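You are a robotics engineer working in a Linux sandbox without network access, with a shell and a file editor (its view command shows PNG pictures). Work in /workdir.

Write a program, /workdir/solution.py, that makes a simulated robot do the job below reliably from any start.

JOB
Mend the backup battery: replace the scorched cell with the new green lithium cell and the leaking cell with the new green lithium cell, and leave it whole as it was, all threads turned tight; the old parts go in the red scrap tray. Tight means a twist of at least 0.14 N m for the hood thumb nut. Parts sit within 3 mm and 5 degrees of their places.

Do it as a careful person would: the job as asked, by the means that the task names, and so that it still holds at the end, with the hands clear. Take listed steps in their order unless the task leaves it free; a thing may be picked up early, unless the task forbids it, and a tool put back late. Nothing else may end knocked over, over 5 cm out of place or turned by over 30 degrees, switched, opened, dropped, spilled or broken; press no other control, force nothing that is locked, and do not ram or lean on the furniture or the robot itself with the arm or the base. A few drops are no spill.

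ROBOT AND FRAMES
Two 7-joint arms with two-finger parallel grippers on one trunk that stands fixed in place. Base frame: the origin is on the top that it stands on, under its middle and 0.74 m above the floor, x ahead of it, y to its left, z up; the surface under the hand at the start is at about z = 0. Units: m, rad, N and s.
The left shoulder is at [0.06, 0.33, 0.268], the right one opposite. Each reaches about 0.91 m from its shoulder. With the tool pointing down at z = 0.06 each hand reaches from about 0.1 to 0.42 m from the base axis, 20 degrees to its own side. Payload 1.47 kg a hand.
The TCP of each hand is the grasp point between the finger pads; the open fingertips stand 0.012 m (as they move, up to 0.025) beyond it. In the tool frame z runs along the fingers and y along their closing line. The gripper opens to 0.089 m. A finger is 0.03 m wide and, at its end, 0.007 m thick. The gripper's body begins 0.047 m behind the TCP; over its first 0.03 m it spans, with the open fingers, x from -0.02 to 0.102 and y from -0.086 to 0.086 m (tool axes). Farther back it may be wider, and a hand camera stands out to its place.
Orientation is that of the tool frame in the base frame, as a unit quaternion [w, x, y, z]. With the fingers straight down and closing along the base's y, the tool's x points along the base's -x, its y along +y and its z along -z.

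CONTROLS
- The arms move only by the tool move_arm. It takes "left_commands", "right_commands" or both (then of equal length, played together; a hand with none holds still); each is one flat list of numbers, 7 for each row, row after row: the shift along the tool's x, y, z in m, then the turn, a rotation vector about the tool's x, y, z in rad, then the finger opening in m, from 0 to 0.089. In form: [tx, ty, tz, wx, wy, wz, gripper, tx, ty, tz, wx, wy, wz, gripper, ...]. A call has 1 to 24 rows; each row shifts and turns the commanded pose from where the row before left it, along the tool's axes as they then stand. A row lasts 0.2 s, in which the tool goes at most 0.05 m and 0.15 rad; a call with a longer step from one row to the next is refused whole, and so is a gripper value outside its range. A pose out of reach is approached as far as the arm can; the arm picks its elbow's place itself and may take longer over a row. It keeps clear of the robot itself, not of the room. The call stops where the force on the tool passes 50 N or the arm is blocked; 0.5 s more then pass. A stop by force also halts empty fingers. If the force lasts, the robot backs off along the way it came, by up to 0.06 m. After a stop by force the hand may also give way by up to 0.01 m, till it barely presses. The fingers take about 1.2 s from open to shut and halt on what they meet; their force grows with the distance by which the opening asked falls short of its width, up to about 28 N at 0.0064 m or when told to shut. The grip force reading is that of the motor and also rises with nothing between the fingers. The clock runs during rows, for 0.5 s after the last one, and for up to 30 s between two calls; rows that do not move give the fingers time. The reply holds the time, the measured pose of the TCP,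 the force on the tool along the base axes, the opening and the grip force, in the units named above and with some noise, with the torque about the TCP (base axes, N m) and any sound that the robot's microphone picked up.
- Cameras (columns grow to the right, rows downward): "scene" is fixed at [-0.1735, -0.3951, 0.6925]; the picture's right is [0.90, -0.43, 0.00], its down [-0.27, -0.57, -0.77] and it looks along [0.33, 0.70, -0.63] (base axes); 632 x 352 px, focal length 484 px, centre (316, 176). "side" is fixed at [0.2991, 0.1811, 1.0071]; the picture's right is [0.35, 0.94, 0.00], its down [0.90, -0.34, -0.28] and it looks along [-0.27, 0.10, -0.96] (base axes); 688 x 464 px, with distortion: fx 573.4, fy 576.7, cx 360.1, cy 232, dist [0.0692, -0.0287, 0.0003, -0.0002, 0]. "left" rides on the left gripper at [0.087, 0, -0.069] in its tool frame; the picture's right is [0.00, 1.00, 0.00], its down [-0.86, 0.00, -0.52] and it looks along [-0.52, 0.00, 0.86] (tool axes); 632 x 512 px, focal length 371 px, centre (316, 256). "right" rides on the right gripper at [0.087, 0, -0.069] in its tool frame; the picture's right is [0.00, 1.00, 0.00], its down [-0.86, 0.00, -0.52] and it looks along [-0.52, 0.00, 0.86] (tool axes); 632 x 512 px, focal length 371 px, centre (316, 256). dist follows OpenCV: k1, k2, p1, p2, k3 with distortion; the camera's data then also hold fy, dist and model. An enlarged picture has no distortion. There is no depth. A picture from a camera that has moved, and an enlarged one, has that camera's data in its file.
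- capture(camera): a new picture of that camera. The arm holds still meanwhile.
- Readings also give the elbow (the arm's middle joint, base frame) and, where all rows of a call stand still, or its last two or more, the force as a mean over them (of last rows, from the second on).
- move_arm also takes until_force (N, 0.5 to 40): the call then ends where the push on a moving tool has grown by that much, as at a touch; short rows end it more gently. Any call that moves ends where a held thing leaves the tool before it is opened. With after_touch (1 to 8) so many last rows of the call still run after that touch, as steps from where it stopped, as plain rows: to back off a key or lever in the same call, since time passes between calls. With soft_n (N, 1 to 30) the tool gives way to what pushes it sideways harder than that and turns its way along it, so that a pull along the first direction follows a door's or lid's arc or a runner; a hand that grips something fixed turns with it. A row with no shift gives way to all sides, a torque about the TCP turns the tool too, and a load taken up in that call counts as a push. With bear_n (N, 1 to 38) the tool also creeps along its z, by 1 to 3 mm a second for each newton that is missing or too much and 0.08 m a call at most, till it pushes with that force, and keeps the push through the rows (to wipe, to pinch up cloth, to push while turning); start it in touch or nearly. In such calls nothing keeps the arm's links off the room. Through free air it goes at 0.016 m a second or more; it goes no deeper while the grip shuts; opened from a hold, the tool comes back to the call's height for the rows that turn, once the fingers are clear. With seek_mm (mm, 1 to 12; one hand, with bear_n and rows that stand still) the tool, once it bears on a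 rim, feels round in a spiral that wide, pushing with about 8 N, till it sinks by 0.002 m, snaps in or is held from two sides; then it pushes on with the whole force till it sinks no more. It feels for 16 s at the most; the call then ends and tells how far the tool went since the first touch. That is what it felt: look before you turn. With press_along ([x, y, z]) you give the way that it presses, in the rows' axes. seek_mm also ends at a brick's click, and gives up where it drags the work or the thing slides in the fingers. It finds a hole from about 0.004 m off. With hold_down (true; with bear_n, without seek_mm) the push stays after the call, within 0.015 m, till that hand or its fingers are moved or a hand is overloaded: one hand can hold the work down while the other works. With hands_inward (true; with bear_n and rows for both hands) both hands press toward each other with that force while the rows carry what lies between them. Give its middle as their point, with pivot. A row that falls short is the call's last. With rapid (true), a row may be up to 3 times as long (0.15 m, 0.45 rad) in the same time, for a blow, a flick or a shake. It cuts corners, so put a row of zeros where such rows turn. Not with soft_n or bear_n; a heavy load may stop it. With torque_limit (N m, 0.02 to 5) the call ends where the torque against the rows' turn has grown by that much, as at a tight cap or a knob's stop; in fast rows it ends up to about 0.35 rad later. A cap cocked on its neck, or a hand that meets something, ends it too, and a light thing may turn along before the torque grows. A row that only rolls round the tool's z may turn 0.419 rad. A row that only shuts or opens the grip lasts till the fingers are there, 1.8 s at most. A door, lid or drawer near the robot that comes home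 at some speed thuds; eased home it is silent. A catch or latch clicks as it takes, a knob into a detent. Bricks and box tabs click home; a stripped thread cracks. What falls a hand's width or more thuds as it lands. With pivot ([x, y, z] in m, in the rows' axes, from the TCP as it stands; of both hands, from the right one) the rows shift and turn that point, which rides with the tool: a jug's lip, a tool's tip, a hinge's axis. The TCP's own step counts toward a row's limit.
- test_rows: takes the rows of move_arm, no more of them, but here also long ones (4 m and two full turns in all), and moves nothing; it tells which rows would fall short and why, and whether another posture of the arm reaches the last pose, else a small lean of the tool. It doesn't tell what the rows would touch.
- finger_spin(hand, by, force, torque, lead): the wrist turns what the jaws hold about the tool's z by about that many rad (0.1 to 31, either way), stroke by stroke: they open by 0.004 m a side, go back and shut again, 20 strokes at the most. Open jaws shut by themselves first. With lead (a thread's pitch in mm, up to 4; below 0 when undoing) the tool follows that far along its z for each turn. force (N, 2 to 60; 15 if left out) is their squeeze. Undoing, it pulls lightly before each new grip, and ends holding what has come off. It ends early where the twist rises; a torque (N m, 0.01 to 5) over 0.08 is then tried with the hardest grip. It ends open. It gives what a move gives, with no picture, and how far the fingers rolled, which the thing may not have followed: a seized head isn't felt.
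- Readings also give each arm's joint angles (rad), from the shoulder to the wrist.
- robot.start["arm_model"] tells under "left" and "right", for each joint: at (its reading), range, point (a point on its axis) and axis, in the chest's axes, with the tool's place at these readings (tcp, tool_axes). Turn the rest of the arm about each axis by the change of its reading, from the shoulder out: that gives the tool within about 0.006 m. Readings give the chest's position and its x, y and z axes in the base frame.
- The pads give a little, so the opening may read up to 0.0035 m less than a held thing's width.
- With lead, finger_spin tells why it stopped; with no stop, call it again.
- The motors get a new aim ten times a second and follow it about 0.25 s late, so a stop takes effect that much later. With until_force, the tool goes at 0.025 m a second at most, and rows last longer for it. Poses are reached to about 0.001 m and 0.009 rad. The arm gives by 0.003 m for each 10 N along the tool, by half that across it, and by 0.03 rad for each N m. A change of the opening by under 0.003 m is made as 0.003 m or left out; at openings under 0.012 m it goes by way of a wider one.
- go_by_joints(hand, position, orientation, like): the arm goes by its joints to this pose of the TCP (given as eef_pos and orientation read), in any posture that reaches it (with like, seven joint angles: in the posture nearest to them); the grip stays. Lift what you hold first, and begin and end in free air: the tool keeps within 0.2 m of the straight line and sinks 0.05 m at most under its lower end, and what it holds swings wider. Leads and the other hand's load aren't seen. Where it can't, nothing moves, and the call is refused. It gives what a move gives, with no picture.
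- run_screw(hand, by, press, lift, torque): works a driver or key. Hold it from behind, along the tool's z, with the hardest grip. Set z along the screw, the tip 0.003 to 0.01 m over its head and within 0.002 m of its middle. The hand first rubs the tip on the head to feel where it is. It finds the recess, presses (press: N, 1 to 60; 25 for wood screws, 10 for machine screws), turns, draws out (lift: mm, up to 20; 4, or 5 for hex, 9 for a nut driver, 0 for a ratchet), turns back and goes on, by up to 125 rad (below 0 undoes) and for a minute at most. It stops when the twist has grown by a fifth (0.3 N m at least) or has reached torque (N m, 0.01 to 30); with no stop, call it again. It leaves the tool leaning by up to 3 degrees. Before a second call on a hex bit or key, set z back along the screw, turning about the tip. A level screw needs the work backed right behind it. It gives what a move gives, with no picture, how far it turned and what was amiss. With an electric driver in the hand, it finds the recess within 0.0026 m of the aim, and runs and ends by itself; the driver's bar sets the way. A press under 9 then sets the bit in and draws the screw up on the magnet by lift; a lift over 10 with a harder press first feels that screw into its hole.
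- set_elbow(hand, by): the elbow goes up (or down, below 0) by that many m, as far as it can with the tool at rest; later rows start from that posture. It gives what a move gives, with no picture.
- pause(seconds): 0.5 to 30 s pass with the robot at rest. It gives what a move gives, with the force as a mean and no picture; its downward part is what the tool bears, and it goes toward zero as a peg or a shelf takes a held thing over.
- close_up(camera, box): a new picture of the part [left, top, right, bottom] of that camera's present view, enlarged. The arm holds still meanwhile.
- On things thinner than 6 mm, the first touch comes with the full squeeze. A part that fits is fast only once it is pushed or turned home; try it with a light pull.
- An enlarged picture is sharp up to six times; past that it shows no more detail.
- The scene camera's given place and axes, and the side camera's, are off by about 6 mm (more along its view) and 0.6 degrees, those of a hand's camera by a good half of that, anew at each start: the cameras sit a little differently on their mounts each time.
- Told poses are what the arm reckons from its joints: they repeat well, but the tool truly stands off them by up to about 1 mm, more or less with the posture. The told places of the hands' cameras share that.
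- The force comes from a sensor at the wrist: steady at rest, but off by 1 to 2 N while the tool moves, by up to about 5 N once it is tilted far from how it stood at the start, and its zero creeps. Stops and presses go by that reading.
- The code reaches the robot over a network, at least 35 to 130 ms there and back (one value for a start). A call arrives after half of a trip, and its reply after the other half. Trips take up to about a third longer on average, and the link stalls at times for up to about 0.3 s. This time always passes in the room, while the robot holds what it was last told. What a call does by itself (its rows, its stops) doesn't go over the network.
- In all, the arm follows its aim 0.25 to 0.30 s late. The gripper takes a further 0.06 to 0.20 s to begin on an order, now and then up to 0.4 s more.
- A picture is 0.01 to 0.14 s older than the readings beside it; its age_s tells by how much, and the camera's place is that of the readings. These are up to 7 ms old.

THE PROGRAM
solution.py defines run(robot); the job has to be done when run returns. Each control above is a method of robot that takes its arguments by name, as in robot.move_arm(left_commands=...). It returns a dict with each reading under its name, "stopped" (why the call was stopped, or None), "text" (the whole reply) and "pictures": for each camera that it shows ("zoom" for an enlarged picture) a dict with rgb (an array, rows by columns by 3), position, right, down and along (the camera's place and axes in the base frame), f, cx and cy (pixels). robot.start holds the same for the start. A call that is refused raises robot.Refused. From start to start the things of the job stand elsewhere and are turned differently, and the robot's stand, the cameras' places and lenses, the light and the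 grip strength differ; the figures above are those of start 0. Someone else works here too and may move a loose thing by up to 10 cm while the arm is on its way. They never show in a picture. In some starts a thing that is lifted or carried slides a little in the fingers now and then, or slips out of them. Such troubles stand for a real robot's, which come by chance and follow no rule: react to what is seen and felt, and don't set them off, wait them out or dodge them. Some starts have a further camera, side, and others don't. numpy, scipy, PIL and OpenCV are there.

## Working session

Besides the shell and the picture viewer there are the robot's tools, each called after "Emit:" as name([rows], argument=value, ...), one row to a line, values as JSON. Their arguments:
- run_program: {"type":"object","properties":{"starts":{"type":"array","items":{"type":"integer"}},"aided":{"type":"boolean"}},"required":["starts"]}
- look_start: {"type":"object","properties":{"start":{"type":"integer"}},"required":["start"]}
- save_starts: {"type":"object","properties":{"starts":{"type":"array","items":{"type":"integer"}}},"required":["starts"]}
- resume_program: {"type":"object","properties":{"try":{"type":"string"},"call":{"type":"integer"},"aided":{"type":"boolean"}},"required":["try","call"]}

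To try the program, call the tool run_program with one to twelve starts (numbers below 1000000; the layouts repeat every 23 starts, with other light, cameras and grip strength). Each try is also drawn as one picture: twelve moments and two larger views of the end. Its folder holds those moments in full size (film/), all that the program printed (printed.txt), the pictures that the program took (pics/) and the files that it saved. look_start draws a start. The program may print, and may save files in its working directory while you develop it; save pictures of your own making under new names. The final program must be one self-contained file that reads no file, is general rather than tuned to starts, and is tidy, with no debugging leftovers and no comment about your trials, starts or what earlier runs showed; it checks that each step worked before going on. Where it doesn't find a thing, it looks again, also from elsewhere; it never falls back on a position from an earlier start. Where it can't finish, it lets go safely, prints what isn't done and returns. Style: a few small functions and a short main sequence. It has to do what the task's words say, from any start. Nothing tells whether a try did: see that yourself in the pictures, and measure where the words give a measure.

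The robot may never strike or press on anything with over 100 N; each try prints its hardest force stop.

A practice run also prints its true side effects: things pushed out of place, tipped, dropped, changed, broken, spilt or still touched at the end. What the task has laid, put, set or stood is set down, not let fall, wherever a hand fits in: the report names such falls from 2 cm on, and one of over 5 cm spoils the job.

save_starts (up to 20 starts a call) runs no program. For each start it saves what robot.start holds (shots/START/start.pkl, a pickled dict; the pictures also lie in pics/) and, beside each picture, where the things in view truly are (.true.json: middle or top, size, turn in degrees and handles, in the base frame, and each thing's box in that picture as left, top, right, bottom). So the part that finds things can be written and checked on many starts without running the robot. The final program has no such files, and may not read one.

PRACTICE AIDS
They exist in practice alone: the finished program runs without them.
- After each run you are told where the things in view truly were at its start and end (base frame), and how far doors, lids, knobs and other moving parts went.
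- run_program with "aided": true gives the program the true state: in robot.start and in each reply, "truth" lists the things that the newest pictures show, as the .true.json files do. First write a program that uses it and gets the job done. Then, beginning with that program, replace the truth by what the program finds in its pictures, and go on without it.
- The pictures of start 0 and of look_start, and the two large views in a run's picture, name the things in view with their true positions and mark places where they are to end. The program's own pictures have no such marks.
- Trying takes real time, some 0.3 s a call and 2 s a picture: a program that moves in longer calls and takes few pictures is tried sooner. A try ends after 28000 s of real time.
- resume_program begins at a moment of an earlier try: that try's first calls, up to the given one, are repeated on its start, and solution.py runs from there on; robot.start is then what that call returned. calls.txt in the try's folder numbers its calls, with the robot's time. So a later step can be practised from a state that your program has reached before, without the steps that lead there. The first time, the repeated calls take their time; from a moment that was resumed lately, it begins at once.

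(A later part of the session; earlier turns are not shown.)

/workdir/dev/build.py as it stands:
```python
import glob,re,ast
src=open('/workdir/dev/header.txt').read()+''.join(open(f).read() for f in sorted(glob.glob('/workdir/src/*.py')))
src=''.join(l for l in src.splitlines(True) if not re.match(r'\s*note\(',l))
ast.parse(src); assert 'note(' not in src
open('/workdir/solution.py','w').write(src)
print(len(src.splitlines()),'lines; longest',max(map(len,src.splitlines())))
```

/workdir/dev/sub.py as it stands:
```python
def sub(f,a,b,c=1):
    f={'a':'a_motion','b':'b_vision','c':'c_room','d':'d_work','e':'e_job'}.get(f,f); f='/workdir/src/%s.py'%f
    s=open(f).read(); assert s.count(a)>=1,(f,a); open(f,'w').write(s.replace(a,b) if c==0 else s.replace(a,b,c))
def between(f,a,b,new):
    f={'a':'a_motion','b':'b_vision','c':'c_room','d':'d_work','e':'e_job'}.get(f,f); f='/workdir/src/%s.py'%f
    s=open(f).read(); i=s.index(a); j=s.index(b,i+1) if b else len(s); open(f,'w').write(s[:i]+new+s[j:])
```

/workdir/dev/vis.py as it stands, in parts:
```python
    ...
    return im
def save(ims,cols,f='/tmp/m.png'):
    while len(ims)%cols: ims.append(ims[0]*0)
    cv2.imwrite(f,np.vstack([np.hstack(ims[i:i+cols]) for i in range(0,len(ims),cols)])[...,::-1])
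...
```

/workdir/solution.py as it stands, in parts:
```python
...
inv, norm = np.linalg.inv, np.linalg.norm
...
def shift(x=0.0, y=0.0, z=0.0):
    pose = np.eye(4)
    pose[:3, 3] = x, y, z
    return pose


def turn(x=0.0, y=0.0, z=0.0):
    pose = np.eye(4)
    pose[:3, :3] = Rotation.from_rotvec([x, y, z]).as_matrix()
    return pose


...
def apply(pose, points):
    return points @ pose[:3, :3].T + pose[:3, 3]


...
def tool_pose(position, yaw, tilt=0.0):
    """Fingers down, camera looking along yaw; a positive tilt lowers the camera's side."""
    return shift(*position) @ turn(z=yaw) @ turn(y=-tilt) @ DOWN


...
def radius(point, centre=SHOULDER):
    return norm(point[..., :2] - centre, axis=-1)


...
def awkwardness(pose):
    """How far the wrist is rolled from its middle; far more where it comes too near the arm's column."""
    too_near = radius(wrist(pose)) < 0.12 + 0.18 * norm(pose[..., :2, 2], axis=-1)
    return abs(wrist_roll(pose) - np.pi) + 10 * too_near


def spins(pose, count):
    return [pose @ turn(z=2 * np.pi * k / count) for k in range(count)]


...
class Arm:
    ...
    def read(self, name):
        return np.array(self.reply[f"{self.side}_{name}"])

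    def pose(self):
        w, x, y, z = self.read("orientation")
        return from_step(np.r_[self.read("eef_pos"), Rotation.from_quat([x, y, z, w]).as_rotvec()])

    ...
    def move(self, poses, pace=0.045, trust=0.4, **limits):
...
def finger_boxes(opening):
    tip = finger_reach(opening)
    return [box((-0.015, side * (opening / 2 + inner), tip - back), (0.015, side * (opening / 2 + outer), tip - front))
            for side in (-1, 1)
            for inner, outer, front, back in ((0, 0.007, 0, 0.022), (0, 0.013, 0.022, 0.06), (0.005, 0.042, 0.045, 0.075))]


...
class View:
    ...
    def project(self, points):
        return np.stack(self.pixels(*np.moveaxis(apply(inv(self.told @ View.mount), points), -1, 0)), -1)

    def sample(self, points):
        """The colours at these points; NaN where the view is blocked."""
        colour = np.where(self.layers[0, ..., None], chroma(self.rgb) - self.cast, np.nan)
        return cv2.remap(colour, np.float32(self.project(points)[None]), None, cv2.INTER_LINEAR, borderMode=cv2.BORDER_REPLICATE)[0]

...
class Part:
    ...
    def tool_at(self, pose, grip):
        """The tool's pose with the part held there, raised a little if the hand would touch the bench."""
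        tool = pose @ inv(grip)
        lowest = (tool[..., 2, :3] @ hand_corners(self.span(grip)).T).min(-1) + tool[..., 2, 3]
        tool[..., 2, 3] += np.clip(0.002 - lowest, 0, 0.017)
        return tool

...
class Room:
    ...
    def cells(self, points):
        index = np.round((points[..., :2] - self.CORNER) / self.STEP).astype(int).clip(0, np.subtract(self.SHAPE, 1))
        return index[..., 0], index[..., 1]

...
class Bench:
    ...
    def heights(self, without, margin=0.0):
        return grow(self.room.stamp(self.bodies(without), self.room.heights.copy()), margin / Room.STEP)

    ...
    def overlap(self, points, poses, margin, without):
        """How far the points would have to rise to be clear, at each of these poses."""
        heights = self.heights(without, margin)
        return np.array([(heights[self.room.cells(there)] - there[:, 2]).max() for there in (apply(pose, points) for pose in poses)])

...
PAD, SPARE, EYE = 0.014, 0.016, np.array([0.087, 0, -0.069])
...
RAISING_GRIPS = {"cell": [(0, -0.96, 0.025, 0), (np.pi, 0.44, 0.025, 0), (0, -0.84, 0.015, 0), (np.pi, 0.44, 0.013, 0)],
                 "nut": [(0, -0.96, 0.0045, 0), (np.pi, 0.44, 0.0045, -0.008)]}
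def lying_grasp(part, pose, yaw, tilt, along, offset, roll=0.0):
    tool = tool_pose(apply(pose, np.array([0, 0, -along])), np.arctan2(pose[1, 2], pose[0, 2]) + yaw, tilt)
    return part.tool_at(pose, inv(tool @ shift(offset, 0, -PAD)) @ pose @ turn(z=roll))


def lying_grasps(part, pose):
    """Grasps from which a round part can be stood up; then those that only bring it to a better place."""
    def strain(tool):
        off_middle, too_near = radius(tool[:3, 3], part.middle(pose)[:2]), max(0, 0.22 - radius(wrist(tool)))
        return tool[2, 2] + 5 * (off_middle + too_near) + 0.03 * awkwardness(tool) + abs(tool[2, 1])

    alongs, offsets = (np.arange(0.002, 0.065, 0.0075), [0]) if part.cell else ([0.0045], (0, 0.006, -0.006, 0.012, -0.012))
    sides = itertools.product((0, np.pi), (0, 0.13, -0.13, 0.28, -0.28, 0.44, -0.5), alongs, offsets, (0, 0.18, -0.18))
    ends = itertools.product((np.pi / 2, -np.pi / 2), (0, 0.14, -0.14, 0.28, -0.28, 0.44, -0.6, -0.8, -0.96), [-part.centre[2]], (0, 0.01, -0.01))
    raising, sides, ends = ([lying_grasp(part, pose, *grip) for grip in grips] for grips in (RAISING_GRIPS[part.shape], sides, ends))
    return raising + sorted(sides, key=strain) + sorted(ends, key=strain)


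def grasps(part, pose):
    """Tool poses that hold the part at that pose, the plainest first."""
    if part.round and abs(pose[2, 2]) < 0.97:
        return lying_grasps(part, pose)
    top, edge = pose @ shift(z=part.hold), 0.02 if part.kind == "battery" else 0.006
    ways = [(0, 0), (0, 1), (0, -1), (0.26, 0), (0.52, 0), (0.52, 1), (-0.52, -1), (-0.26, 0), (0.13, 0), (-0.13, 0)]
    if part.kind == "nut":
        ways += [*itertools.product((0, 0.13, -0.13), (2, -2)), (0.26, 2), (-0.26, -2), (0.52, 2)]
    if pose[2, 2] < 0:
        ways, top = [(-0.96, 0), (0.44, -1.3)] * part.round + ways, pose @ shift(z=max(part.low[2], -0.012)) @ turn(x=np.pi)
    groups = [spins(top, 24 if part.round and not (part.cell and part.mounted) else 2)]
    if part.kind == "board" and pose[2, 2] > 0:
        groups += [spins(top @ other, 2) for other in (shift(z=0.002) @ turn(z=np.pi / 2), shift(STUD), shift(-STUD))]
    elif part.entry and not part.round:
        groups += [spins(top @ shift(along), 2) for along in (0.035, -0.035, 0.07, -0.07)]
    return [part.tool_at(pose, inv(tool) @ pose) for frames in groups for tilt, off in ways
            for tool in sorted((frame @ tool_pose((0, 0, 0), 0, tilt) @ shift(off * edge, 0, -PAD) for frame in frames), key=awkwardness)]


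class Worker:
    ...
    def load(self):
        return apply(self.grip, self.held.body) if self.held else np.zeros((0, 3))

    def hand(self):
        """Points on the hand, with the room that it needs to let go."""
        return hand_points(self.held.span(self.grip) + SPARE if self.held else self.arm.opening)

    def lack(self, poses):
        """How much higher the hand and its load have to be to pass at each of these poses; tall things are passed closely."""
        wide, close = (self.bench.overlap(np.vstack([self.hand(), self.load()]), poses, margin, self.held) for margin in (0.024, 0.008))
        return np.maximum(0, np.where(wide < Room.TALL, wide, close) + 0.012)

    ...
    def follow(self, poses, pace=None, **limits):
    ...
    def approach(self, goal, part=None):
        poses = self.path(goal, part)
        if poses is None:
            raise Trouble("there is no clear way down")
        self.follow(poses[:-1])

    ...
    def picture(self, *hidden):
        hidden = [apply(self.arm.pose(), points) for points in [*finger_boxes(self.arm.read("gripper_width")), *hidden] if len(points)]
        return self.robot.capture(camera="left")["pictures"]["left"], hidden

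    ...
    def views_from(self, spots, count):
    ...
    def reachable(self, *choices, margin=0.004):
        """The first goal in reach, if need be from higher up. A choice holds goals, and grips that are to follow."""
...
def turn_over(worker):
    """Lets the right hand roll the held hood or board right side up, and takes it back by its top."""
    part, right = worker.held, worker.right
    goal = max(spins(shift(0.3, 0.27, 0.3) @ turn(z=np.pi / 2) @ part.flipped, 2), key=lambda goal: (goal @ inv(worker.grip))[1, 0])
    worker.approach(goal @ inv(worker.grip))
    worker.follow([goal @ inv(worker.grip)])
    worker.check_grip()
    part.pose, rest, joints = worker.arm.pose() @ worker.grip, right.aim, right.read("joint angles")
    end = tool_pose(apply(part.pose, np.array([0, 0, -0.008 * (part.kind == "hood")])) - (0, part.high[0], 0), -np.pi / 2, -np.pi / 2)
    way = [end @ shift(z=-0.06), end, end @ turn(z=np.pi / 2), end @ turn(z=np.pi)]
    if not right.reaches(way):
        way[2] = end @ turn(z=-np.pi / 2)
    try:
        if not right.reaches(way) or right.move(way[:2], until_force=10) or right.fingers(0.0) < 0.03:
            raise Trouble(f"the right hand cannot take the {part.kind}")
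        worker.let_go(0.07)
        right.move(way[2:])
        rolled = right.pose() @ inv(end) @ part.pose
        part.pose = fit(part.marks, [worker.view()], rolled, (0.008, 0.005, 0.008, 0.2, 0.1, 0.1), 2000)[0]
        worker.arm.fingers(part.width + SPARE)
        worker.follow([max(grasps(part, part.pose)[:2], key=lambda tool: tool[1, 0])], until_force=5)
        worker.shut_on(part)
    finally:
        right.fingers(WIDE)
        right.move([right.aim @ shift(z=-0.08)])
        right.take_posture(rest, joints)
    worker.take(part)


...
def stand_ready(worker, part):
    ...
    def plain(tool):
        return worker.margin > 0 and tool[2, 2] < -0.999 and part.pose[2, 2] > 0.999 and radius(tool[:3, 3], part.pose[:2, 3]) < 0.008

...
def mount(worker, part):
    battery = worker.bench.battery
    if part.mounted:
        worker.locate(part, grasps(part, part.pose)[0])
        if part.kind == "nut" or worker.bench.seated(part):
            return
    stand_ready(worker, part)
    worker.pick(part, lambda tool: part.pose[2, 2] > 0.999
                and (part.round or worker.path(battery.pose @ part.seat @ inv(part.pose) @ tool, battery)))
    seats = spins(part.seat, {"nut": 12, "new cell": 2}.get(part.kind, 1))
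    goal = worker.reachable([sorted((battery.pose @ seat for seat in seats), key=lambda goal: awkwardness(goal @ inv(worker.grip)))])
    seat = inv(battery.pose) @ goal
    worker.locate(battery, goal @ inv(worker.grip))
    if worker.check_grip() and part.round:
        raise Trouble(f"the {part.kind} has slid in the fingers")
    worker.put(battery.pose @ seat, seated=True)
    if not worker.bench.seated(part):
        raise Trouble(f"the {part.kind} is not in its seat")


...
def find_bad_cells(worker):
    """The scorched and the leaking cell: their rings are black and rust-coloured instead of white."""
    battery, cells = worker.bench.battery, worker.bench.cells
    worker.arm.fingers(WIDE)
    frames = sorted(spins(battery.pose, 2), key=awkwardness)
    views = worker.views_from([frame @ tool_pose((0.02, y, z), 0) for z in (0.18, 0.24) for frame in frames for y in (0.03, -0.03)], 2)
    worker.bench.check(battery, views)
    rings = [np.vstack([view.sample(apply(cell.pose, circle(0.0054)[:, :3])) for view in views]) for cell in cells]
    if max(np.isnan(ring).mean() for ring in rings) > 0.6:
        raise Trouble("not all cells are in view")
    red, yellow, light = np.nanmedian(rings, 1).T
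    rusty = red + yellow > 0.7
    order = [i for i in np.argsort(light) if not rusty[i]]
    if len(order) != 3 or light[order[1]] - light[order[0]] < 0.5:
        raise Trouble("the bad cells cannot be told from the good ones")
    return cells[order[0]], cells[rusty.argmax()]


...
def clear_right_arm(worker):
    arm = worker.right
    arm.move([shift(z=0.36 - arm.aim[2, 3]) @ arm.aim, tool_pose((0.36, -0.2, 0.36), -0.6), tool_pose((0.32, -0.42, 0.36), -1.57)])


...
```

```bash
cd /workdir && PYTHONPATH=dev python3 - <<'E'
from sub import *
sub('b','''        return cv2.remap(colour, np.float32(self.project(points)[None]), None, cv2.INTER_LINEAR, borderMode=cv2.BORDER_REPLICATE)[0]''',
'''        pixels = np.float32(self.project(points)[None])
        return cv2.remap(colour, pixels, None, cv2.INTER_LINEAR, borderMode=cv2.BORDER_REPLICATE)[0]''')
sub('c','''        heights = self.heights(without, margin)
        return np.array([(heights[self.room.cells(there)] - there[:, 2]).max() for there in (apply(pose, points) for pose in poses)])''',
'''        heights, placed = self.heights(without, margin), (apply(pose, points) for pose in poses)
        return np.array([(heights[self.room.cells(there)] - there[:, 2]).max() for there in placed])''')
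sub('d','''    ends = itertools.product((np.pi / 2, -np.pi / 2), (0, 0.14, -0.14, 0.28, -0.28, 0.44, -0.6, -0.8, -0.96), [-part.centre[2]], (0, 0.01, -0.01))
    raising, sides, ends = ([lying_grasp(part, pose, *grip) for grip in grips] for grips in (RAISING_GRIPS[part.shape], sides, ends))''',
'''    ends = itertools.product((np.pi / 2, -np.pi / 2), (0, 0.14, -0.14, 0.28, -0.28, 0.44, -0.6, -0.8, -0.96),
                             [-part.centre[2]], (0, 0.01, -0.01))
    raising, sides, ends = ([lying_grasp(part, pose, *grip) for grip in grips]
                            for grips in (RAISING_GRIPS[part.shape], sides, ends))''')
sub('d','''    return [part.tool_at(pose, inv(tool) @ pose) for frames in groups for tilt, off in ways
            for tool in sorted((frame @ tool_pose((0, 0, 0), 0, tilt) @ shift(off * edge, 0, -PAD) for frame in frames), key=awkwardness)]''',
'''    holds = [tool_pose((0, 0, 0), 0, tilt) @ shift(off * edge, 0, -PAD) for tilt, off in ways]
    return [part.tool_at(pose, inv(tool) @ pose) for frames in groups for hold in holds
            for tool in sorted((frame @ hold for frame in frames), key=awkwardness)]''')
sub('d','''        wide, close = (self.bench.overlap(np.vstack([self.hand(), self.load()]), poses, margin, self.held) for margin in (0.024, 0.008))''',
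'''        points = np.vstack([self.hand(), self.load()])
        wide, close = (self.bench.overlap(points, poses, margin, self.held) for margin in (0.024, 0.008))''')
sub('d','''        hidden = [apply(self.arm.pose(), points) for points in [*finger_boxes(self.arm.read("gripper_width")), *hidden] if len(points)]''',
'''        fingers = finger_boxes(self.arm.read("gripper_width"))
        hidden = [apply(self.arm.pose(), points) for points in [*fingers, *hidden] if len(points)]''')
sub('e','''    goal = max(spins(shift(0.3, 0.27, 0.3) @ turn(z=np.pi / 2) @ part.flipped, 2), key=lambda goal: (goal @ inv(worker.grip))[1, 0])
    worker.approach(goal @ inv(worker.grip))
    worker.follow([goal @ inv(worker.grip)])''',
'''    goals = spins(shift(0.3, 0.27, 0.3) @ turn(z=np.pi / 2) @ part.flipped, 2)
    offer = max((goal @ inv(worker.grip) for goal in goals), key=lambda tool: tool[1, 0])
    worker.approach(offer)
    worker.follow([offer])''')
sub('e','''    end = tool_pose(apply(part.pose, np.array([0, 0, -0.008 * (part.kind == "hood")])) - (0, part.high[0], 0), -np.pi / 2, -np.pi / 2)''',
'''    middle = apply(part.pose, np.array([0, 0, -0.008 * (part.kind == "hood")]))
    end = tool_pose(middle - (0, part.high[0], 0), -np.pi / 2, -np.pi / 2)''')
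sub('e','''        return worker.margin > 0 and tool[2, 2] < -0.999 and part.pose[2, 2] > 0.999 and radius(tool[:3, 3], part.pose[:2, 3]) < 0.008''',
'''        upright = tool[2, 2] < -0.999 and part.pose[2, 2] > 0.999
        return upright and worker.margin > 0 and radius(tool[:3, 3], part.pose[:2, 3]) < 0.008''')
sub('e','''    seats = spins(part.seat, {"nut": 12, "new cell": 2}.get(part.kind, 1))
    goal = worker.reachable([sorted((battery.pose @ seat for seat in seats), key=lambda goal: awkwardness(goal @ inv(worker.grip)))])''',
'''    goals = spins(battery.pose @ part.seat, {"nut": 12, "new cell": 2}.get(part.kind, 1))
    goal = worker.reachable([sorted(goals, key=lambda goal: awkwardness(goal @ inv(worker.grip)))])''')
sub('e','''    views = worker.views_from([frame @ tool_pose((0.02, y, z), 0) for z in (0.18, 0.24) for frame in frames for y in (0.03, -0.03)], 2)''',
'''    spots = [frame @ tool_pose((0.02, y, z), 0) for z in (0.18, 0.24) for frame in frames for y in (0.03, -0.03)]
    views = worker.views_from(spots, 2)''')
sub('e','''    arm = worker.right
    arm.move([shift(z=0.36 - arm.aim[2, 3]) @ arm.aim, tool_pose((0.36, -0.2, 0.36), -0.6), tool_pose((0.32, -0.42, 0.36), -1.57)])''',
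'''    raised = shift(z=0.36 - worker.right.aim[2, 3]) @ worker.right.aim
    worker.right.move([raised, tool_pose((0.36, -0.2, 0.36), -0.6), tool_pose((0.32, -0.42, 0.36), -1.57)])''')
E
python3 dev/build.py; python3 -c "import ast;ast.parse(open('/workdir/solution.py').read())"
```

```text
1428 lines; longest 130
```

Emit:
run_program(starts=[148,149,150,151,152,158,159,160], aided=false)

```text
start 148: the program ran to its end; ended at 1286 s after 1255 calls; force stops 0; side effects: none; picture: runs/055_start148/film.png
truly, at the start (base frame, m): backup battery base middle [0.278, 0.198, 0.054], turned -88.0 degrees; green lithium cell middle [0.276, 0.243, 0.043], turned -88.0 degrees; green lithium cell middle [0.232, 0.414, 0.033], turned 15.0 degrees; green lithium cell middle [0.279, 0.183, 0.043], turned -88.0 degrees; green lithium cell middle [0.183, 0.368, 0.033], turned 21.0 degrees; red contact board middle [0.278, 0.198, 0.083], turned -88.0 degrees; grey battery hood middle [0.278, 0.198, 0.082], turned -88.0 degrees; hood thumb nut middle [0.275, 0.272, 0.1], turned -88.0 degrees; hood thumb nut middle [0.281, 0.124, 0.1], turned -88.0 degrees; scorched cell middle [0.277, 0.213, 0.043], turned -88.0 degrees; leaking cell middle [0.28, 0.153, 0.043], turned -88.0 degrees; red scrap tray top [0.197, 0.024, 0.004], turned 101.0 degrees; blue cloth middle [0.43, 0.525, 0.022], its own corners [[0.35, 0.565, 0.009], [0.375, 0.535, 0.001], [0.477, 0.426, 0.001], [0.423, 0.607, 0.006]], 21% lying open; battery leaflet middle [0.491, 0.161, 0.133], turned -98.0 degrees; new cell holder middle [0.166, 0.469, 0.01], turned -98.0 degrees; six pole terminal middle [0.188, 0.302, 0.011], turned -92.0 degrees
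truly, at the end (base frame, m): backup battery base middle [0.274, 0.199, 0.054], turned -88.0 degrees; green lithium cell middle [0.273, 0.244, 0.043], turned -88.0 degrees; green lithium cell middle [0.275, 0.154, 0.043], turned -94.0 degrees; green lithium cell middle [0.275, 0.184, 0.043], turned -88.0 degrees; green lithium cell middle [0.273, 0.214, 0.043], turned -77.0 degrees; red contact board middle [0.274, 0.199, 0.083], turned -88.0 degrees; grey battery hood middle [0.274, 0.2, 0.082], turned -89.0 degrees; hood thumb nut middle [0.272, 0.273, 0.1], turned 44.0 degrees; hood thumb nut middle [0.276, 0.125, 0.1], turned 45.0 degrees; scorched cell middle [0.195, 0.043, 0.037], turned -87.0 degrees; leaking cell middle [0.222, 0.03, 0.037], turned -21.0 degrees; red scrap tray top [0.197, 0.024, 0.004], turned 101.0 degrees; six pole terminal middle [0.188, 0.302, 0.011], turned -92.0 degrees; folded teal t-shirt middle [0.293, -0.411, 0.031], turned -89.0 degrees; folded teal t-shirt middle [0.301, -0.406, 0.01], turned -91.0 degrees; new cell holder middle [0.166, 0.469, 0.01], turned -98.0 degrees
mount nut: the nut has left the fingers
The battery is mended.

start 149: the program ran to its end; ended at 1303 s after 975 calls; force stops 0; side effects: none; picture: runs/055_start149/film.png
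truly, at the start (base frame, m): backup battery base middle [0.191, 0.165, 0.054], turned -95.0 degrees; green lithium cell middle [0.181, 0.496, 0.033], turned -46.0 degrees; green lithium cell middle [0.206, 0.443, 0.039], turned -56.0 degrees; grey battery hood middle [0.191, 0.165, 0.082], turned -95.0 degrees; hood thumb nut middle [0.198, 0.239, 0.1], turned -95.0 degrees; hood thumb nut middle [0.184, 0.092, 0.1], turned -95.0 degrees; red scrap tray top [0.196, -0.011, 0.004], turned 77.0 degrees; blue cloth middle [0.43, 0.525, 0.022], its own corners [[0.35, 0.565, 0.009], [0.375, 0.535, 0.001], [0.477, 0.426, 0.001], [0.423, 0.607, 0.006]], 21% lying open; battery leaflet middle [0.472, 0.161, 0.133], turned -104.0 degrees; new cell holder middle [0.21, 0.395, 0.01], turned -72.0 degrees; red scrap tray middle [0.196, -0.011, 0.014], turned -103.0 degrees; teal t-shirt middle [0.479, -0.183, 0.035], its own corners (two of the hem, then the upper outer ends) [[0.56, -0.187, 0.002], [0.484, -0.206, 0.001], [0.463, -0.084, 0.001], [0.54, -0.256, 0.003]], the middle of its top edge [0.387, -0.13, 0.002], 17% lying open; six pole terminal middle [0.188, 0.302, 0.011], turned -92.0 degrees; relay box middle [0.228, -0.198, 0.013], turned -90.0 degrees
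truly, at the end (base frame, m): backup battery base middle [0.189, 0.166, 0.054], turned -95.0 degrees; green lithium cell middle [0.186, 0.121, 0.043], turned 170.0 degrees; green lithium cell middle [0.19, 0.181, 0.043], turned 169.0 degrees; grey battery hood middle [0.19, 0.166, 0.082], turned -95.0 degrees; hood thumb nut middle [0.195, 0.24, 0.1], turned 100.0 degrees; hood thumb nut middle [0.183, 0.092, 0.1], turned 49.0 degrees; scorched cell middle [0.202, 0.008, 0.037], turned -90.0 degrees; leaking cell middle [0.219, -0.017, 0.037], turned -60.0 degrees; red scrap tray top [0.196, -0.011, 0.004], turned 77.0 degrees; folded teal t-shirt middle [0.293, -0.411, 0.031], turned -89.0 degrees; folded teal t-shirt middle [0.301, -0.406, 0.01], turned -91.0 degrees; six pole terminal middle [0.188, 0.302, 0.011], turned -92.0 degrees; battery leaflet middle [0.472, 0.161, 0.133], turned -104.0 degrees; red scrap tray middle [0.196, -0.011, 0.014], turned -103.0 degrees; new cell holder middle [0.21, 0.395, 0.01], turned -72.0 degrees; relay box middle [0.228, -0.198, 0.013], turned -90.0 degrees
The battery is mended.

start 150: the program ran to its end; ended at 1114 s after 913 calls; force stops 0; side effects: none; picture: runs/055_start150/film.png
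truly, at the start (base frame, m): backup battery base middle [0.272, 0.179, 0.054], turned -110.0 degrees; green lithium cell middle [0.287, 0.221, 0.043], turned -110.0 degrees; green lithium cell middle [0.158, 0.46, 0.039], turned 12.0 degrees; green lithium cell middle [0.266, 0.165, 0.043], turned -110.0 degrees; green lithium cell middle [0.237, 0.467, 0.033], turned -37.0 degrees; red contact board middle [0.272, 0.179, 0.083], turned -110.0 degrees; grey battery hood middle [0.272, 0.179, 0.082], turned -110.0 degrees; hood thumb nut middle [0.297, 0.248, 0.1], turned -110.0 degrees; hood thumb nut middle [0.246, 0.11, 0.1], turned -110.0 degrees; scorched cell middle [0.277, 0.193, 0.043], turned -110.0 degrees; leaking cell middle [0.256, 0.137, 0.043], turned -110.0 degrees; red scrap tray top [0.224, -0.002, 0.004], turned 82.0 degrees; blue cloth middle [0.431, 0.525, 0.022], its own corners [[0.35, 0.564, 0.009], [0.375, 0.534, 0.001], [0.477, 0.426, 0.001], [0.423, 0.607, 0.006]], 21% lying open; battery leaflet middle [0.51, 0.18, 0.133], turned -90.0 degrees; new cell holder middle [0.175, 0.425, 0.01], turned -102.0 degrees; six pole terminal middle [0.188, 0.302, 0.011], turned -92.0 degrees
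truly, at the end (base frame, m): backup battery base middle [0.271, 0.179, 0.054], turned -111.0 degrees; green lithium cell middle [0.287, 0.221, 0.043], turned -111.0 degrees; green lithium cell middle [0.255, 0.137, 0.043], turned -146.0 degrees; green lithium cell middle [0.265, 0.165, 0.043], turned -111.0 degrees; green lithium cell middle [0.276, 0.193, 0.043], turned 171.0 degrees; red contact board middle [0.27, 0.179, 0.083], turned -111.0 degrees; grey battery hood middle [0.27, 0.179, 0.082], turned -111.0 degrees; hood thumb nut middle [0.297, 0.248, 0.1], turned 61.0 degrees; hood thumb nut middle [0.245, 0.11, 0.1], turned 18.0 degrees; scorched cell middle [0.226, 0.018, 0.037], turned -90.0 degrees; leaking cell middle [0.246, -0.005, 0.037], turned -60.0 degrees; red scrap tray top [0.224, -0.002, 0.004], turned 82.0 degrees; folded teal t-shirt middle [0.293, -0.411, 0.031], turned -89.0 degrees; six pole terminal middle [0.188, 0.302, 0.011], turned -92.0 degrees; folded teal t-shirt middle [0.301, -0.406, 0.01], turned -91.0 degrees; battery leaflet middle [0.51, 0.18, 0.133], turned -90.0 degrees
The battery is mended.

start 151: the program ran to its end; ended at 1158 s after 917 calls; force stops 0; side effects: none; picture: runs/055_start151/film.png
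truly, at the start (base frame, m): backup battery base middle [0.272, 0.181, 0.054], turned -53.0 degrees; green lithium cell middle [0.245, 0.217, 0.043], turned -53.0 degrees; green lithium cell middle [0.224, 0.42, 0.033], turned 68.0 degrees; green lithium cell middle [0.281, 0.169, 0.043], turned -53.0 degrees; green lithium cell middle [0.145, 0.495, 0.033], turned 104.0 degrees; grey battery hood middle [0.272, 0.181, 0.082], turned -53.0 degrees; hood thumb nut middle [0.227, 0.24, 0.1], turned -53.0 degrees; hood thumb nut middle [0.316, 0.121, 0.1], turned -53.0 degrees; scorched cell middle [0.263, 0.193, 0.043], turned -53.0 degrees; leaking cell middle [0.299, 0.145, 0.043], turned -53.0 degrees; red scrap tray top [0.189, -0.031, 0.004], turned 68.0 degrees; battery leaflet middle [0.491, 0.188, 0.133], turned -92.0 degrees; blue cloth middle [0.431, 0.525, 0.022], its own corners [[0.35, 0.564, 0.009], [0.375, 0.534, 0.001], [0.477, 0.426, 0.001], [0.423, 0.607, 0.006]], 21% lying open; teal t-shirt middle [0.479, -0.183, 0.035], its own corners (two of the hem, then the upper outer ends) [[0.56, -0.188, 0.002], [0.484, -0.206, 0.001], [0.463, -0.085, 0.001], [0.54, -0.256, 0.003]], the middle of its top edge [0.387, -0.131, 0.002], 17% lying open; red scrap tray middle [0.189, -0.031, 0.014], turned -112.0 degrees; new cell holder middle [0.156, 0.394, 0.01], turned -100.0 degrees
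truly, at the end (base frame, m): backup battery base middle [0.27, 0.184, 0.054], turned -53.0 degrees; green lithium cell middle [0.243, 0.22, 0.043], turned -53.0 degrees; green lithium cell middle [0.261, 0.196, 0.043], turned -15.0 degrees; green lithium cell middle [0.28, 0.172, 0.043], turned -53.0 degrees; green lithium cell middle [0.297, 0.148, 0.043], turned -8.0 degrees; red contact board middle [0.27, 0.184, 0.083], turned -53.0 degrees; grey battery hood middle [0.27, 0.184, 0.082], turned -54.0 degrees; hood thumb nut middle [0.226, 0.243, 0.1], turned 108.0 degrees; hood thumb nut middle [0.315, 0.125, 0.1], turned 16.0 degrees; scorched cell middle [0.165, -0.022, 0.037], turned -81.0 degrees; leaking cell middle [0.18, -0.05, 0.037], turned -90.0 degrees; red scrap tray top [0.189, -0.031, 0.004], turned 68.0 degrees; folded teal t-shirt middle [0.293, -0.411, 0.031], turned -89.0 degrees; six pole terminal middle [0.188, 0.302, 0.011], turned -92.0 degrees; folded teal t-shirt middle [0.301, -0.406, 0.01], turned -91.0 degrees; new cell holder middle [0.156, 0.394, 0.01], turned -100.0 degrees
The battery is mended.

start 152: the program ran to its end; ended at 1543 s after 1480 calls; force stops 0; side effects: none; picture: runs/055_start152/film.png
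truly, at the start (base frame, m): backup battery base middle [0.222, 0.178, 0.054], turned -64.0 degrees; green lithium cell middle [0.202, 0.219, 0.043], turned -64.0 degrees; green lithium cell middle [0.153, 0.416, 0.039], turned 163.0 degrees; green lithium cell middle [0.229, 0.165, 0.043], turned -64.0 degrees; green lithium cell middle [0.238, 0.422, 0.033], turned -40.0 degrees; red contact board middle [0.222, 0.178, 0.083], turned -64.0 degrees; grey battery hood middle [0.222, 0.178, 0.082], turned -64.0 degrees; hood thumb nut middle [0.189, 0.245, 0.1], turned -64.0 degrees; hood thumb nut middle [0.255, 0.112, 0.1], turned -64.0 degrees; scorched cell middle [0.215, 0.192, 0.043], turned -64.0 degrees; leaking cell middle [0.242, 0.138, 0.043], turned -64.0 degrees; red scrap tray top [0.21, -0.031, 0.004], turned 68.0 degrees; battery leaflet middle [0.467, 0.191, 0.133], turned -90.0 degrees; blue cloth middle [0.43, 0.525, 0.022], its own corners [[0.35, 0.565, 0.009], [0.375, 0.535, 0.001], [0.477, 0.426, 0.001], [0.423, 0.607, 0.006]], 21% lying open; red scrap tray middle [0.21, -0.031, 0.014], turned -112.0 degrees; teal t-shirt middle [0.479, -0.183, 0.035], its own corners (two of the hem, then the upper outer ends) [[0.56, -0.187, 0.002], [0.484, -0.206, 0.001], [0.463, -0.084, 0.001], [0.54, -0.256, 0.003]], the middle of its top edge [0.387, -0.13, 0.002], 17% lying open
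truly, at the end (base frame, m): backup battery base middle [0.224, 0.178, 0.054], turned -64.0 degrees; green lithium cell middle [0.204, 0.218, 0.043], turned -64.0 degrees; green lithium cell middle [0.243, 0.138, 0.043], turned 45.0 degrees; green lithium cell middle [0.23, 0.165, 0.043], turned -63.0 degrees; green lithium cell middle [0.217, 0.191, 0.043], turned -139.0 degrees; red contact board middle [0.224, 0.177, 0.083], turned -64.0 degrees; grey battery hood middle [0.224, 0.177, 0.082], turned -64.0 degrees; hood thumb nut middle [0.191, 0.244, 0.1], turned 99.0 degrees; hood thumb nut middle [0.256, 0.111, 0.1], turned 84.0 degrees; scorched cell middle [0.187, -0.022, 0.037], turned -98.0 degrees; leaking cell middle [0.231, -0.038, 0.037], turned -98.0 degrees; red scrap tray top [0.21, -0.031, 0.004], turned 68.0 degrees; folded teal t-shirt middle [0.293, -0.411, 0.031], turned -89.0 degrees; folded teal t-shirt middle [0.301, -0.406, 0.01], turned -91.0 degrees; battery leaflet middle [0.467, 0.191, 0.133], turned -90.0 degrees; six pole terminal middle [0.188, 0.302, 0.011], turned -92.0 degrees
mount new cell: the new cell has slid in the fingers
mount nut: the nut is not where it should be
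mount nut: the nut has left the fingers
The battery is mended.

start 158: the program ran to its end; ended at 1163 s after 949 calls; force stops 0; side effects: none; picture: runs/055_start158/film.png
truly, at the start (base frame, m): backup battery base middle [0.143, 0.078, 0.054], turned -75.0 degrees; green lithium cell middle [0.131, 0.121, 0.043], turned -75.0 degrees; green lithium cell middle [0.237, 0.385, 0.033], turned -30.0 degrees; green lithium cell middle [0.147, 0.063, 0.043], turned -75.0 degrees; green lithium cell middle [0.161, 0.286, 0.039], turned -3.0 degrees; grey battery hood middle [0.143, 0.078, 0.082], turned -75.0 degrees; hood thumb nut middle [0.124, 0.149, 0.1], turned -75.0 degrees; hood thumb nut middle [0.162, 0.006, 0.1], turned -75.0 degrees; scorched cell middle [0.139, 0.092, 0.043], turned -75.0 degrees; leaking cell middle [0.154, 0.034, 0.043], turned -75.0 degrees; red scrap tray top [0.173, -0.113, 0.004], turned 77.0 degrees; battery leaflet middle [0.449, 0.075, 0.133], turned -95.0 degrees; blue cloth middle [0.43, 0.425, 0.022], its own corners [[0.35, 0.465, 0.009], [0.375, 0.435, 0.001], [0.477, 0.326, 0.001], [0.423, 0.507, 0.006]], 21% lying open; teal t-shirt middle [0.479, -0.283, 0.035], its own corners (two of the hem, then the upper outer ends) [[0.56, -0.287, 0.002], [0.484, -0.306, 0.001], [0.463, -0.184, 0.001], [0.54, -0.356, 0.003]], the middle of its top edge [0.387, -0.23, 0.002], 17% lying open; six pole terminal middle [0.188, 0.202, 0.011], turned -92.0 degrees; red scrap tray middle [0.173, -0.113, 0.014], turned -103.0 degrees
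truly, at the end (base frame, m): backup battery base middle [0.143, 0.077, 0.054], turned -75.0 degrees; green lithium cell middle [0.131, 0.12, 0.043], turned -75.0 degrees; green lithium cell middle [0.154, 0.033, 0.043], turned -122.0 degrees; green lithium cell middle [0.147, 0.062, 0.043], turned -75.0 degrees; green lithium cell middle [0.139, 0.091, 0.043], turned -68.0 degrees; red contact board middle [0.143, 0.076, 0.083], turned -75.0 degrees; grey battery hood middle [0.143, 0.076, 0.082], turned -75.0 degrees; hood thumb nut middle [0.124, 0.148, 0.1], turned 49.0 degrees; hood thumb nut middle [0.162, 0.005, 0.1], turned 43.0 degrees; scorched cell middle [0.178, -0.094, 0.037], turned -90.0 degrees; leaking cell middle [0.195, -0.119, 0.037], turned -60.0 degrees; red scrap tray top [0.173, -0.113, 0.004], turned 77.0 degrees; six pole terminal middle [0.188, 0.202, 0.011], turned -92.0 degrees; folded teal t-shirt middle [0.293, -0.511, 0.031], turned -89.0 degrees; folded teal t-shirt middle [0.302, -0.506, 0.01], turned -91.0 degrees; new cell holder middle [0.174, 0.337, 0.01], turned -78.0 degrees
The battery is mended.

start 159: the program ran to its end; ended at 1382 s after 1087 calls; force stops 0; side effects: none; picture: runs/055_start159/film.png
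truly, at the start (base frame, m): backup battery base middle [0.111, 0.162, 0.054], turned -82.0 degrees; green lithium cell middle [0.226, 0.397, 0.033], turned 171.0 degrees; green lithium cell middle [0.227, 0.279, 0.033], turned 66.0 degrees; grey battery hood middle [0.111, 0.162, 0.082], turned -82.0 degrees; hood thumb nut middle [0.1, 0.235, 0.1], turned -82.0 degrees; hood thumb nut middle [0.122, 0.089, 0.1], turned -82.0 degrees; red scrap tray top [0.221, -0.12, 0.004], turned 152.0 degrees; battery leaflet middle [0.448, 0.078, 0.133], turned -85.0 degrees; blue cloth middle [0.431, 0.425, 0.022], its own corners [[0.35, 0.464, 0.009], [0.375, 0.434, 0.001], [0.477, 0.326, 0.001], [0.423, 0.507, 0.006]], 21% lying open; new cell holder middle [0.158, 0.345, 0.01], turned -84.0 degrees; red scrap tray middle [0.221, -0.12, 0.014], turned -28.0 degrees; six pole terminal middle [0.188, 0.202, 0.011], turned -92.0 degrees
truly, at the end (base frame, m): backup battery base middle [0.111, 0.163, 0.054], turned -82.0 degrees; green lithium cell middle [0.117, 0.118, 0.043], turned 62.0 degrees; green lithium cell middle [0.109, 0.178, 0.043], turned -5.0 degrees; grey battery hood middle [0.111, 0.162, 0.082], turned -82.0 degrees; hood thumb nut middle [0.1, 0.236, 0.1], turned 99.0 degrees; hood thumb nut middle [0.121, 0.089, 0.1], turned -9.0 degrees; scorched cell middle [0.233, -0.098, 0.037], turned -90.0 degrees; leaking cell middle [0.237, -0.129, 0.037], turned -97.0 degrees; red scrap tray top [0.221, -0.12, 0.004], turned 152.0 degrees; six pole terminal middle [0.188, 0.202, 0.011], turned -92.0 degrees; folded teal t-shirt middle [0.293, -0.511, 0.031], turned -89.0 degrees; folded teal t-shirt middle [0.301, -0.506, 0.01], turned -91.0 degrees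; relay box middle [0.228, -0.298, 0.013], turned -90.0 degrees; new cell holder middle [0.158, 0.345, 0.01], turned -84.0 degrees; teal t-shirt middle [0.479, -0.283, 0.035], its own corners (two of the hem, then the upper outer ends) [[0.56, -0.288, 0.002], [0.484, -0.306, 0.001], [0.463, -0.185, 0.001], [0.54, -0.356, 0.003]], the middle of its top edge [0.387, -0.231, 0.002], 17% lying open; battery leaflet middle [0.448, 0.078, 0.133], turned -85.0 degrees
mount hood: the arm stopped: stopped in row 5 (left hand): the force on the tool changed by as much as was asked
mount nut: the nut has left the fingers
The battery is mended.

start 160: the program ran to its end; ended at 1350 s after 1158 calls; force stops 0; side effects: none; picture: runs/055_start160/film.png
truly, at the start (base frame, m): backup battery base middle [0.278, 0.083, 0.054], turned -82.0 degrees; green lithium cell middle [0.272, 0.128, 0.043], turned -82.0 degrees; green lithium cell middle [0.13, 0.259, 0.009], turned -84.0 degrees; green lithium cell middle [0.28, 0.069, 0.043], turned -82.0 degrees; green lithium cell middle [0.261, 0.347, 0.009], turned -91.0 degrees; grey battery hood middle [0.278, 0.083, 0.082], turned -82.0 degrees; hood thumb nut middle [0.268, 0.157, 0.1], turned -82.0 degrees; hood thumb nut middle [0.288, 0.01, 0.1], turned -82.0 degrees; scorched cell middle [0.276, 0.098, 0.043], turned -82.0 degrees; leaking cell middle [0.284, 0.039, 0.043], turned -82.0 degrees; red scrap tray top [0.135, -0.054, 0.004], turned -16.0 degrees; battery leaflet middle [0.448, 0.048, 0.133], turned -90.0 degrees; blue cloth middle [0.43, 0.425, 0.022], its own corners [[0.35, 0.465, 0.009], [0.375, 0.435, 0.001], [0.477, 0.326, 0.001], [0.423, 0.507, 0.006]], 21% lying open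; teal t-shirt middle [0.479, -0.283, 0.035], its own corners (two of the hem, then the upper outer ends) [[0.56, -0.287, 0.002], [0.484, -0.306, 0.001], [0.463, -0.184, 0.001], [0.54, -0.356, 0.003]], the middle of its top edge [0.387, -0.23, 0.002], 17% lying open
truly, at the end (base frame, m): backup battery base middle [0.28, 0.088, 0.054], turned -85.0 degrees; green lithium cell middle [0.278, 0.103, 0.043], turned 50.0 degrees; green lithium cell middle [0.284, 0.043, 0.043], turned 50.0 degrees; red contact board middle [0.28, 0.088, 0.083], turned -85.0 degrees; grey battery hood middle [0.28, 0.088, 0.082], turned -85.0 degrees; hood thumb nut middle [0.273, 0.162, 0.1], turned 53.0 degrees; hood thumb nut middle [0.286, 0.014, 0.1], turned 120.0 degrees; scorched cell middle [0.141, -0.031, 0.037], turned -90.0 degrees; red scrap tray top [0.135, -0.054, 0.004], turned -16.0 degrees; six pole terminal middle [0.188, 0.202, 0.011], turned -92.0 degrees; folded teal t-shirt middle [0.293, -0.511, 0.031], turned -89.0 degrees; new cell holder middle [0.197, 0.304, 0.01], turned -90.0 degrees; folded teal t-shirt middle [0.302, -0.506, 0.01], turned -91.0 degrees; battery leaflet middle [0.448, 0.048, 0.133], turned -90.0 degrees; relay box middle [0.228, -0.298, 0.013], turned -90.0 degrees; teal t-shirt middle [0.479, -0.283, 0.035], its own corners (two of the hem, then the upper outer ends) [[0.56, -0.287, 0.002], [0.484, -0.306, 0.001], [0.463, -0.184, 0.001], [0.54, -0.356, 0.003]], the middle of its top edge [0.387, -0.23, 0.002], 17% lying open
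The battery is mended.
```

```bash
cd /workdir; cp solution.py /tmp/solution_055.py; ls runs/055_start160/pics | tail -5; wc -l runs/055_start159/calls.txt; grep -n -i "until_force\|stop" runs/055_start159/calls.txt | head -3 | cut -c1-200; sed -n 700,704p runs/055_start159/calls.txt | cut -c1-200; ls runs/055_start159
```

```text
946_left.png
949_left.json
949_left.png
956_left.json
956_left.png
1087 runs/055_start159/calls.txt
700 884.7 s move_arm
701 884.8 s capture
702 885.0 s test_rows
703 886.4 s move_arm
704 886.5 s capture
calls.txt
film
film.png
pics
printed.txt
solution.py
```

View /workdir/runs/055_start160/film.png

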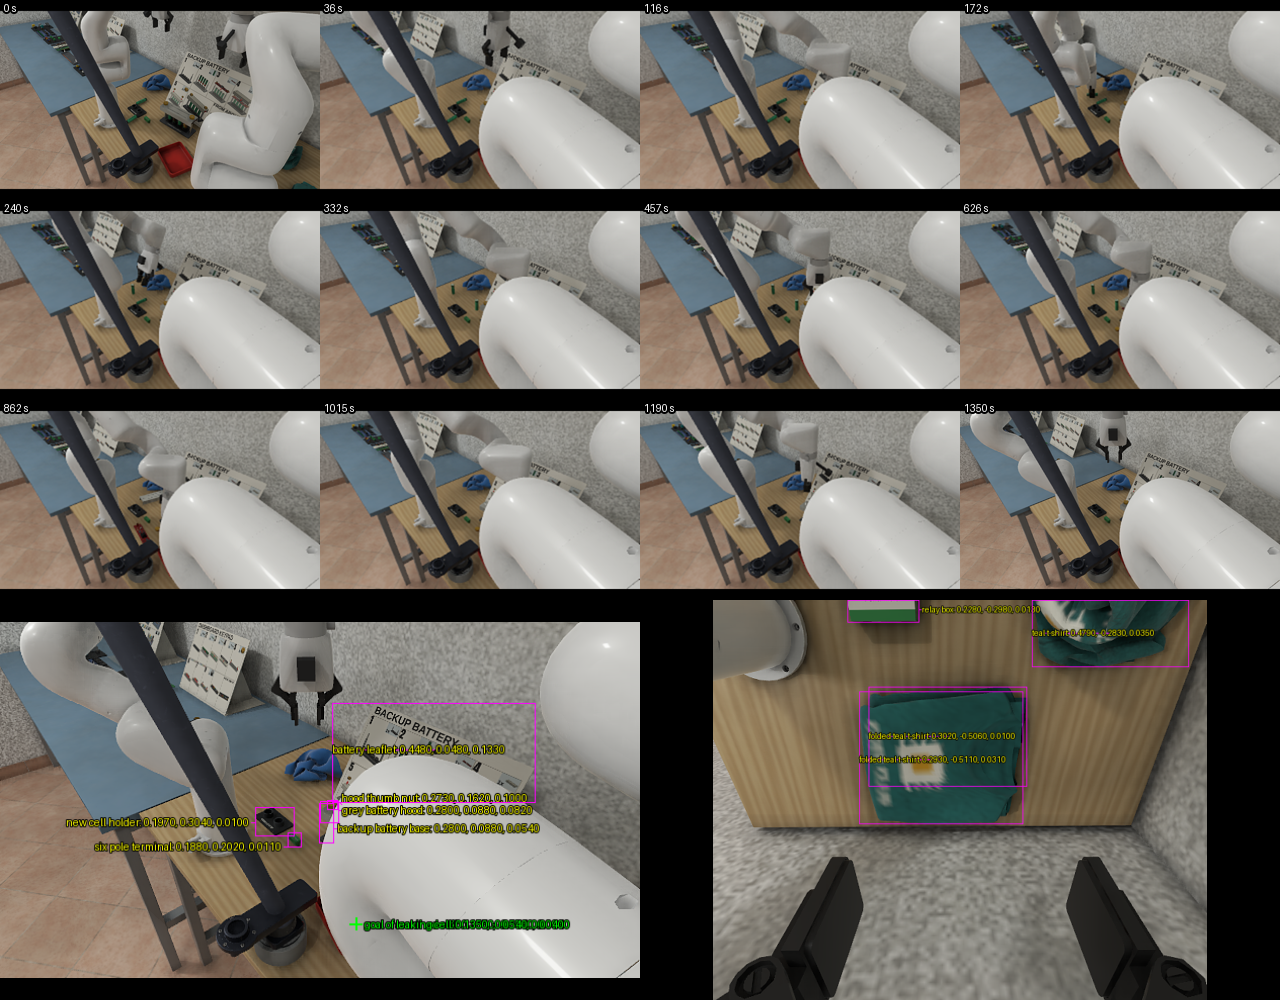

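```bash
cd /workdir && cat > dev/endpics.py <<'E'
"""usage: endpics.py RUN...: the last hand picture that shows the tray best, and the last picture, for each run."""
import sys,glob,json,cv2,numpy as np
out=[]
for run in sys.argv[1:]:
    F=sorted(glob.glob(f'/workdir/runs/{run}/pics/*_left.png'),key=lambda f:int(f.split('/')[-1].split('_')[0]))
    pick=None
    for f in F[::-1]:
        im=cv2.imread(f); a=np.log(im.astype(np.float32)+6); red=((a[...,2]-a[...,1]>0.75)&(abs(a[...,1]-a[...,0])<0.5)).astype(np.uint8)
        red=cv2.morphologyEx(red,cv2.MORPH_CLOSE,np.ones((9,9))); d=cv2.distanceTransform(red,cv2.DIST_L2,3)
        n,l,st,c=cv2.connectedComponentsWithStats(red)
        if n>1:
            k=1+st[1:,4].argmax(); (cx,cy),(w,h),_=cv2.minAreaRect(np.argwhere(l==k)[:,::-1].astype(np.float32))
            if st[k,4]>7000 and max(w,h)<1.7*min(w,h) and st[k,0]>2 and st[k,1]>2 and st[k,0]+st[k,2]<630: pick=f; break
    for f in (pick or F[0],F[-1]):
        im=cv2.resize(cv2.imread(f),(380,308),interpolation=cv2.INTER_AREA); cv2.putText(im,run[4:]+' '+f.split('/')[-1][:-9],(4,16),0,0.55,(0,255,255),2); out.append(im)
while len(out)%4: out.append(out[0]*0)
cv2.imwrite('/tmp/m.png',np.vstack([np.hstack(out[i:i+4]) for i in range(0,len(out),4)]))
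E
python3 dev/endpics.py $(cd runs; ls -d 055_*)
```

```text
(no output)
```

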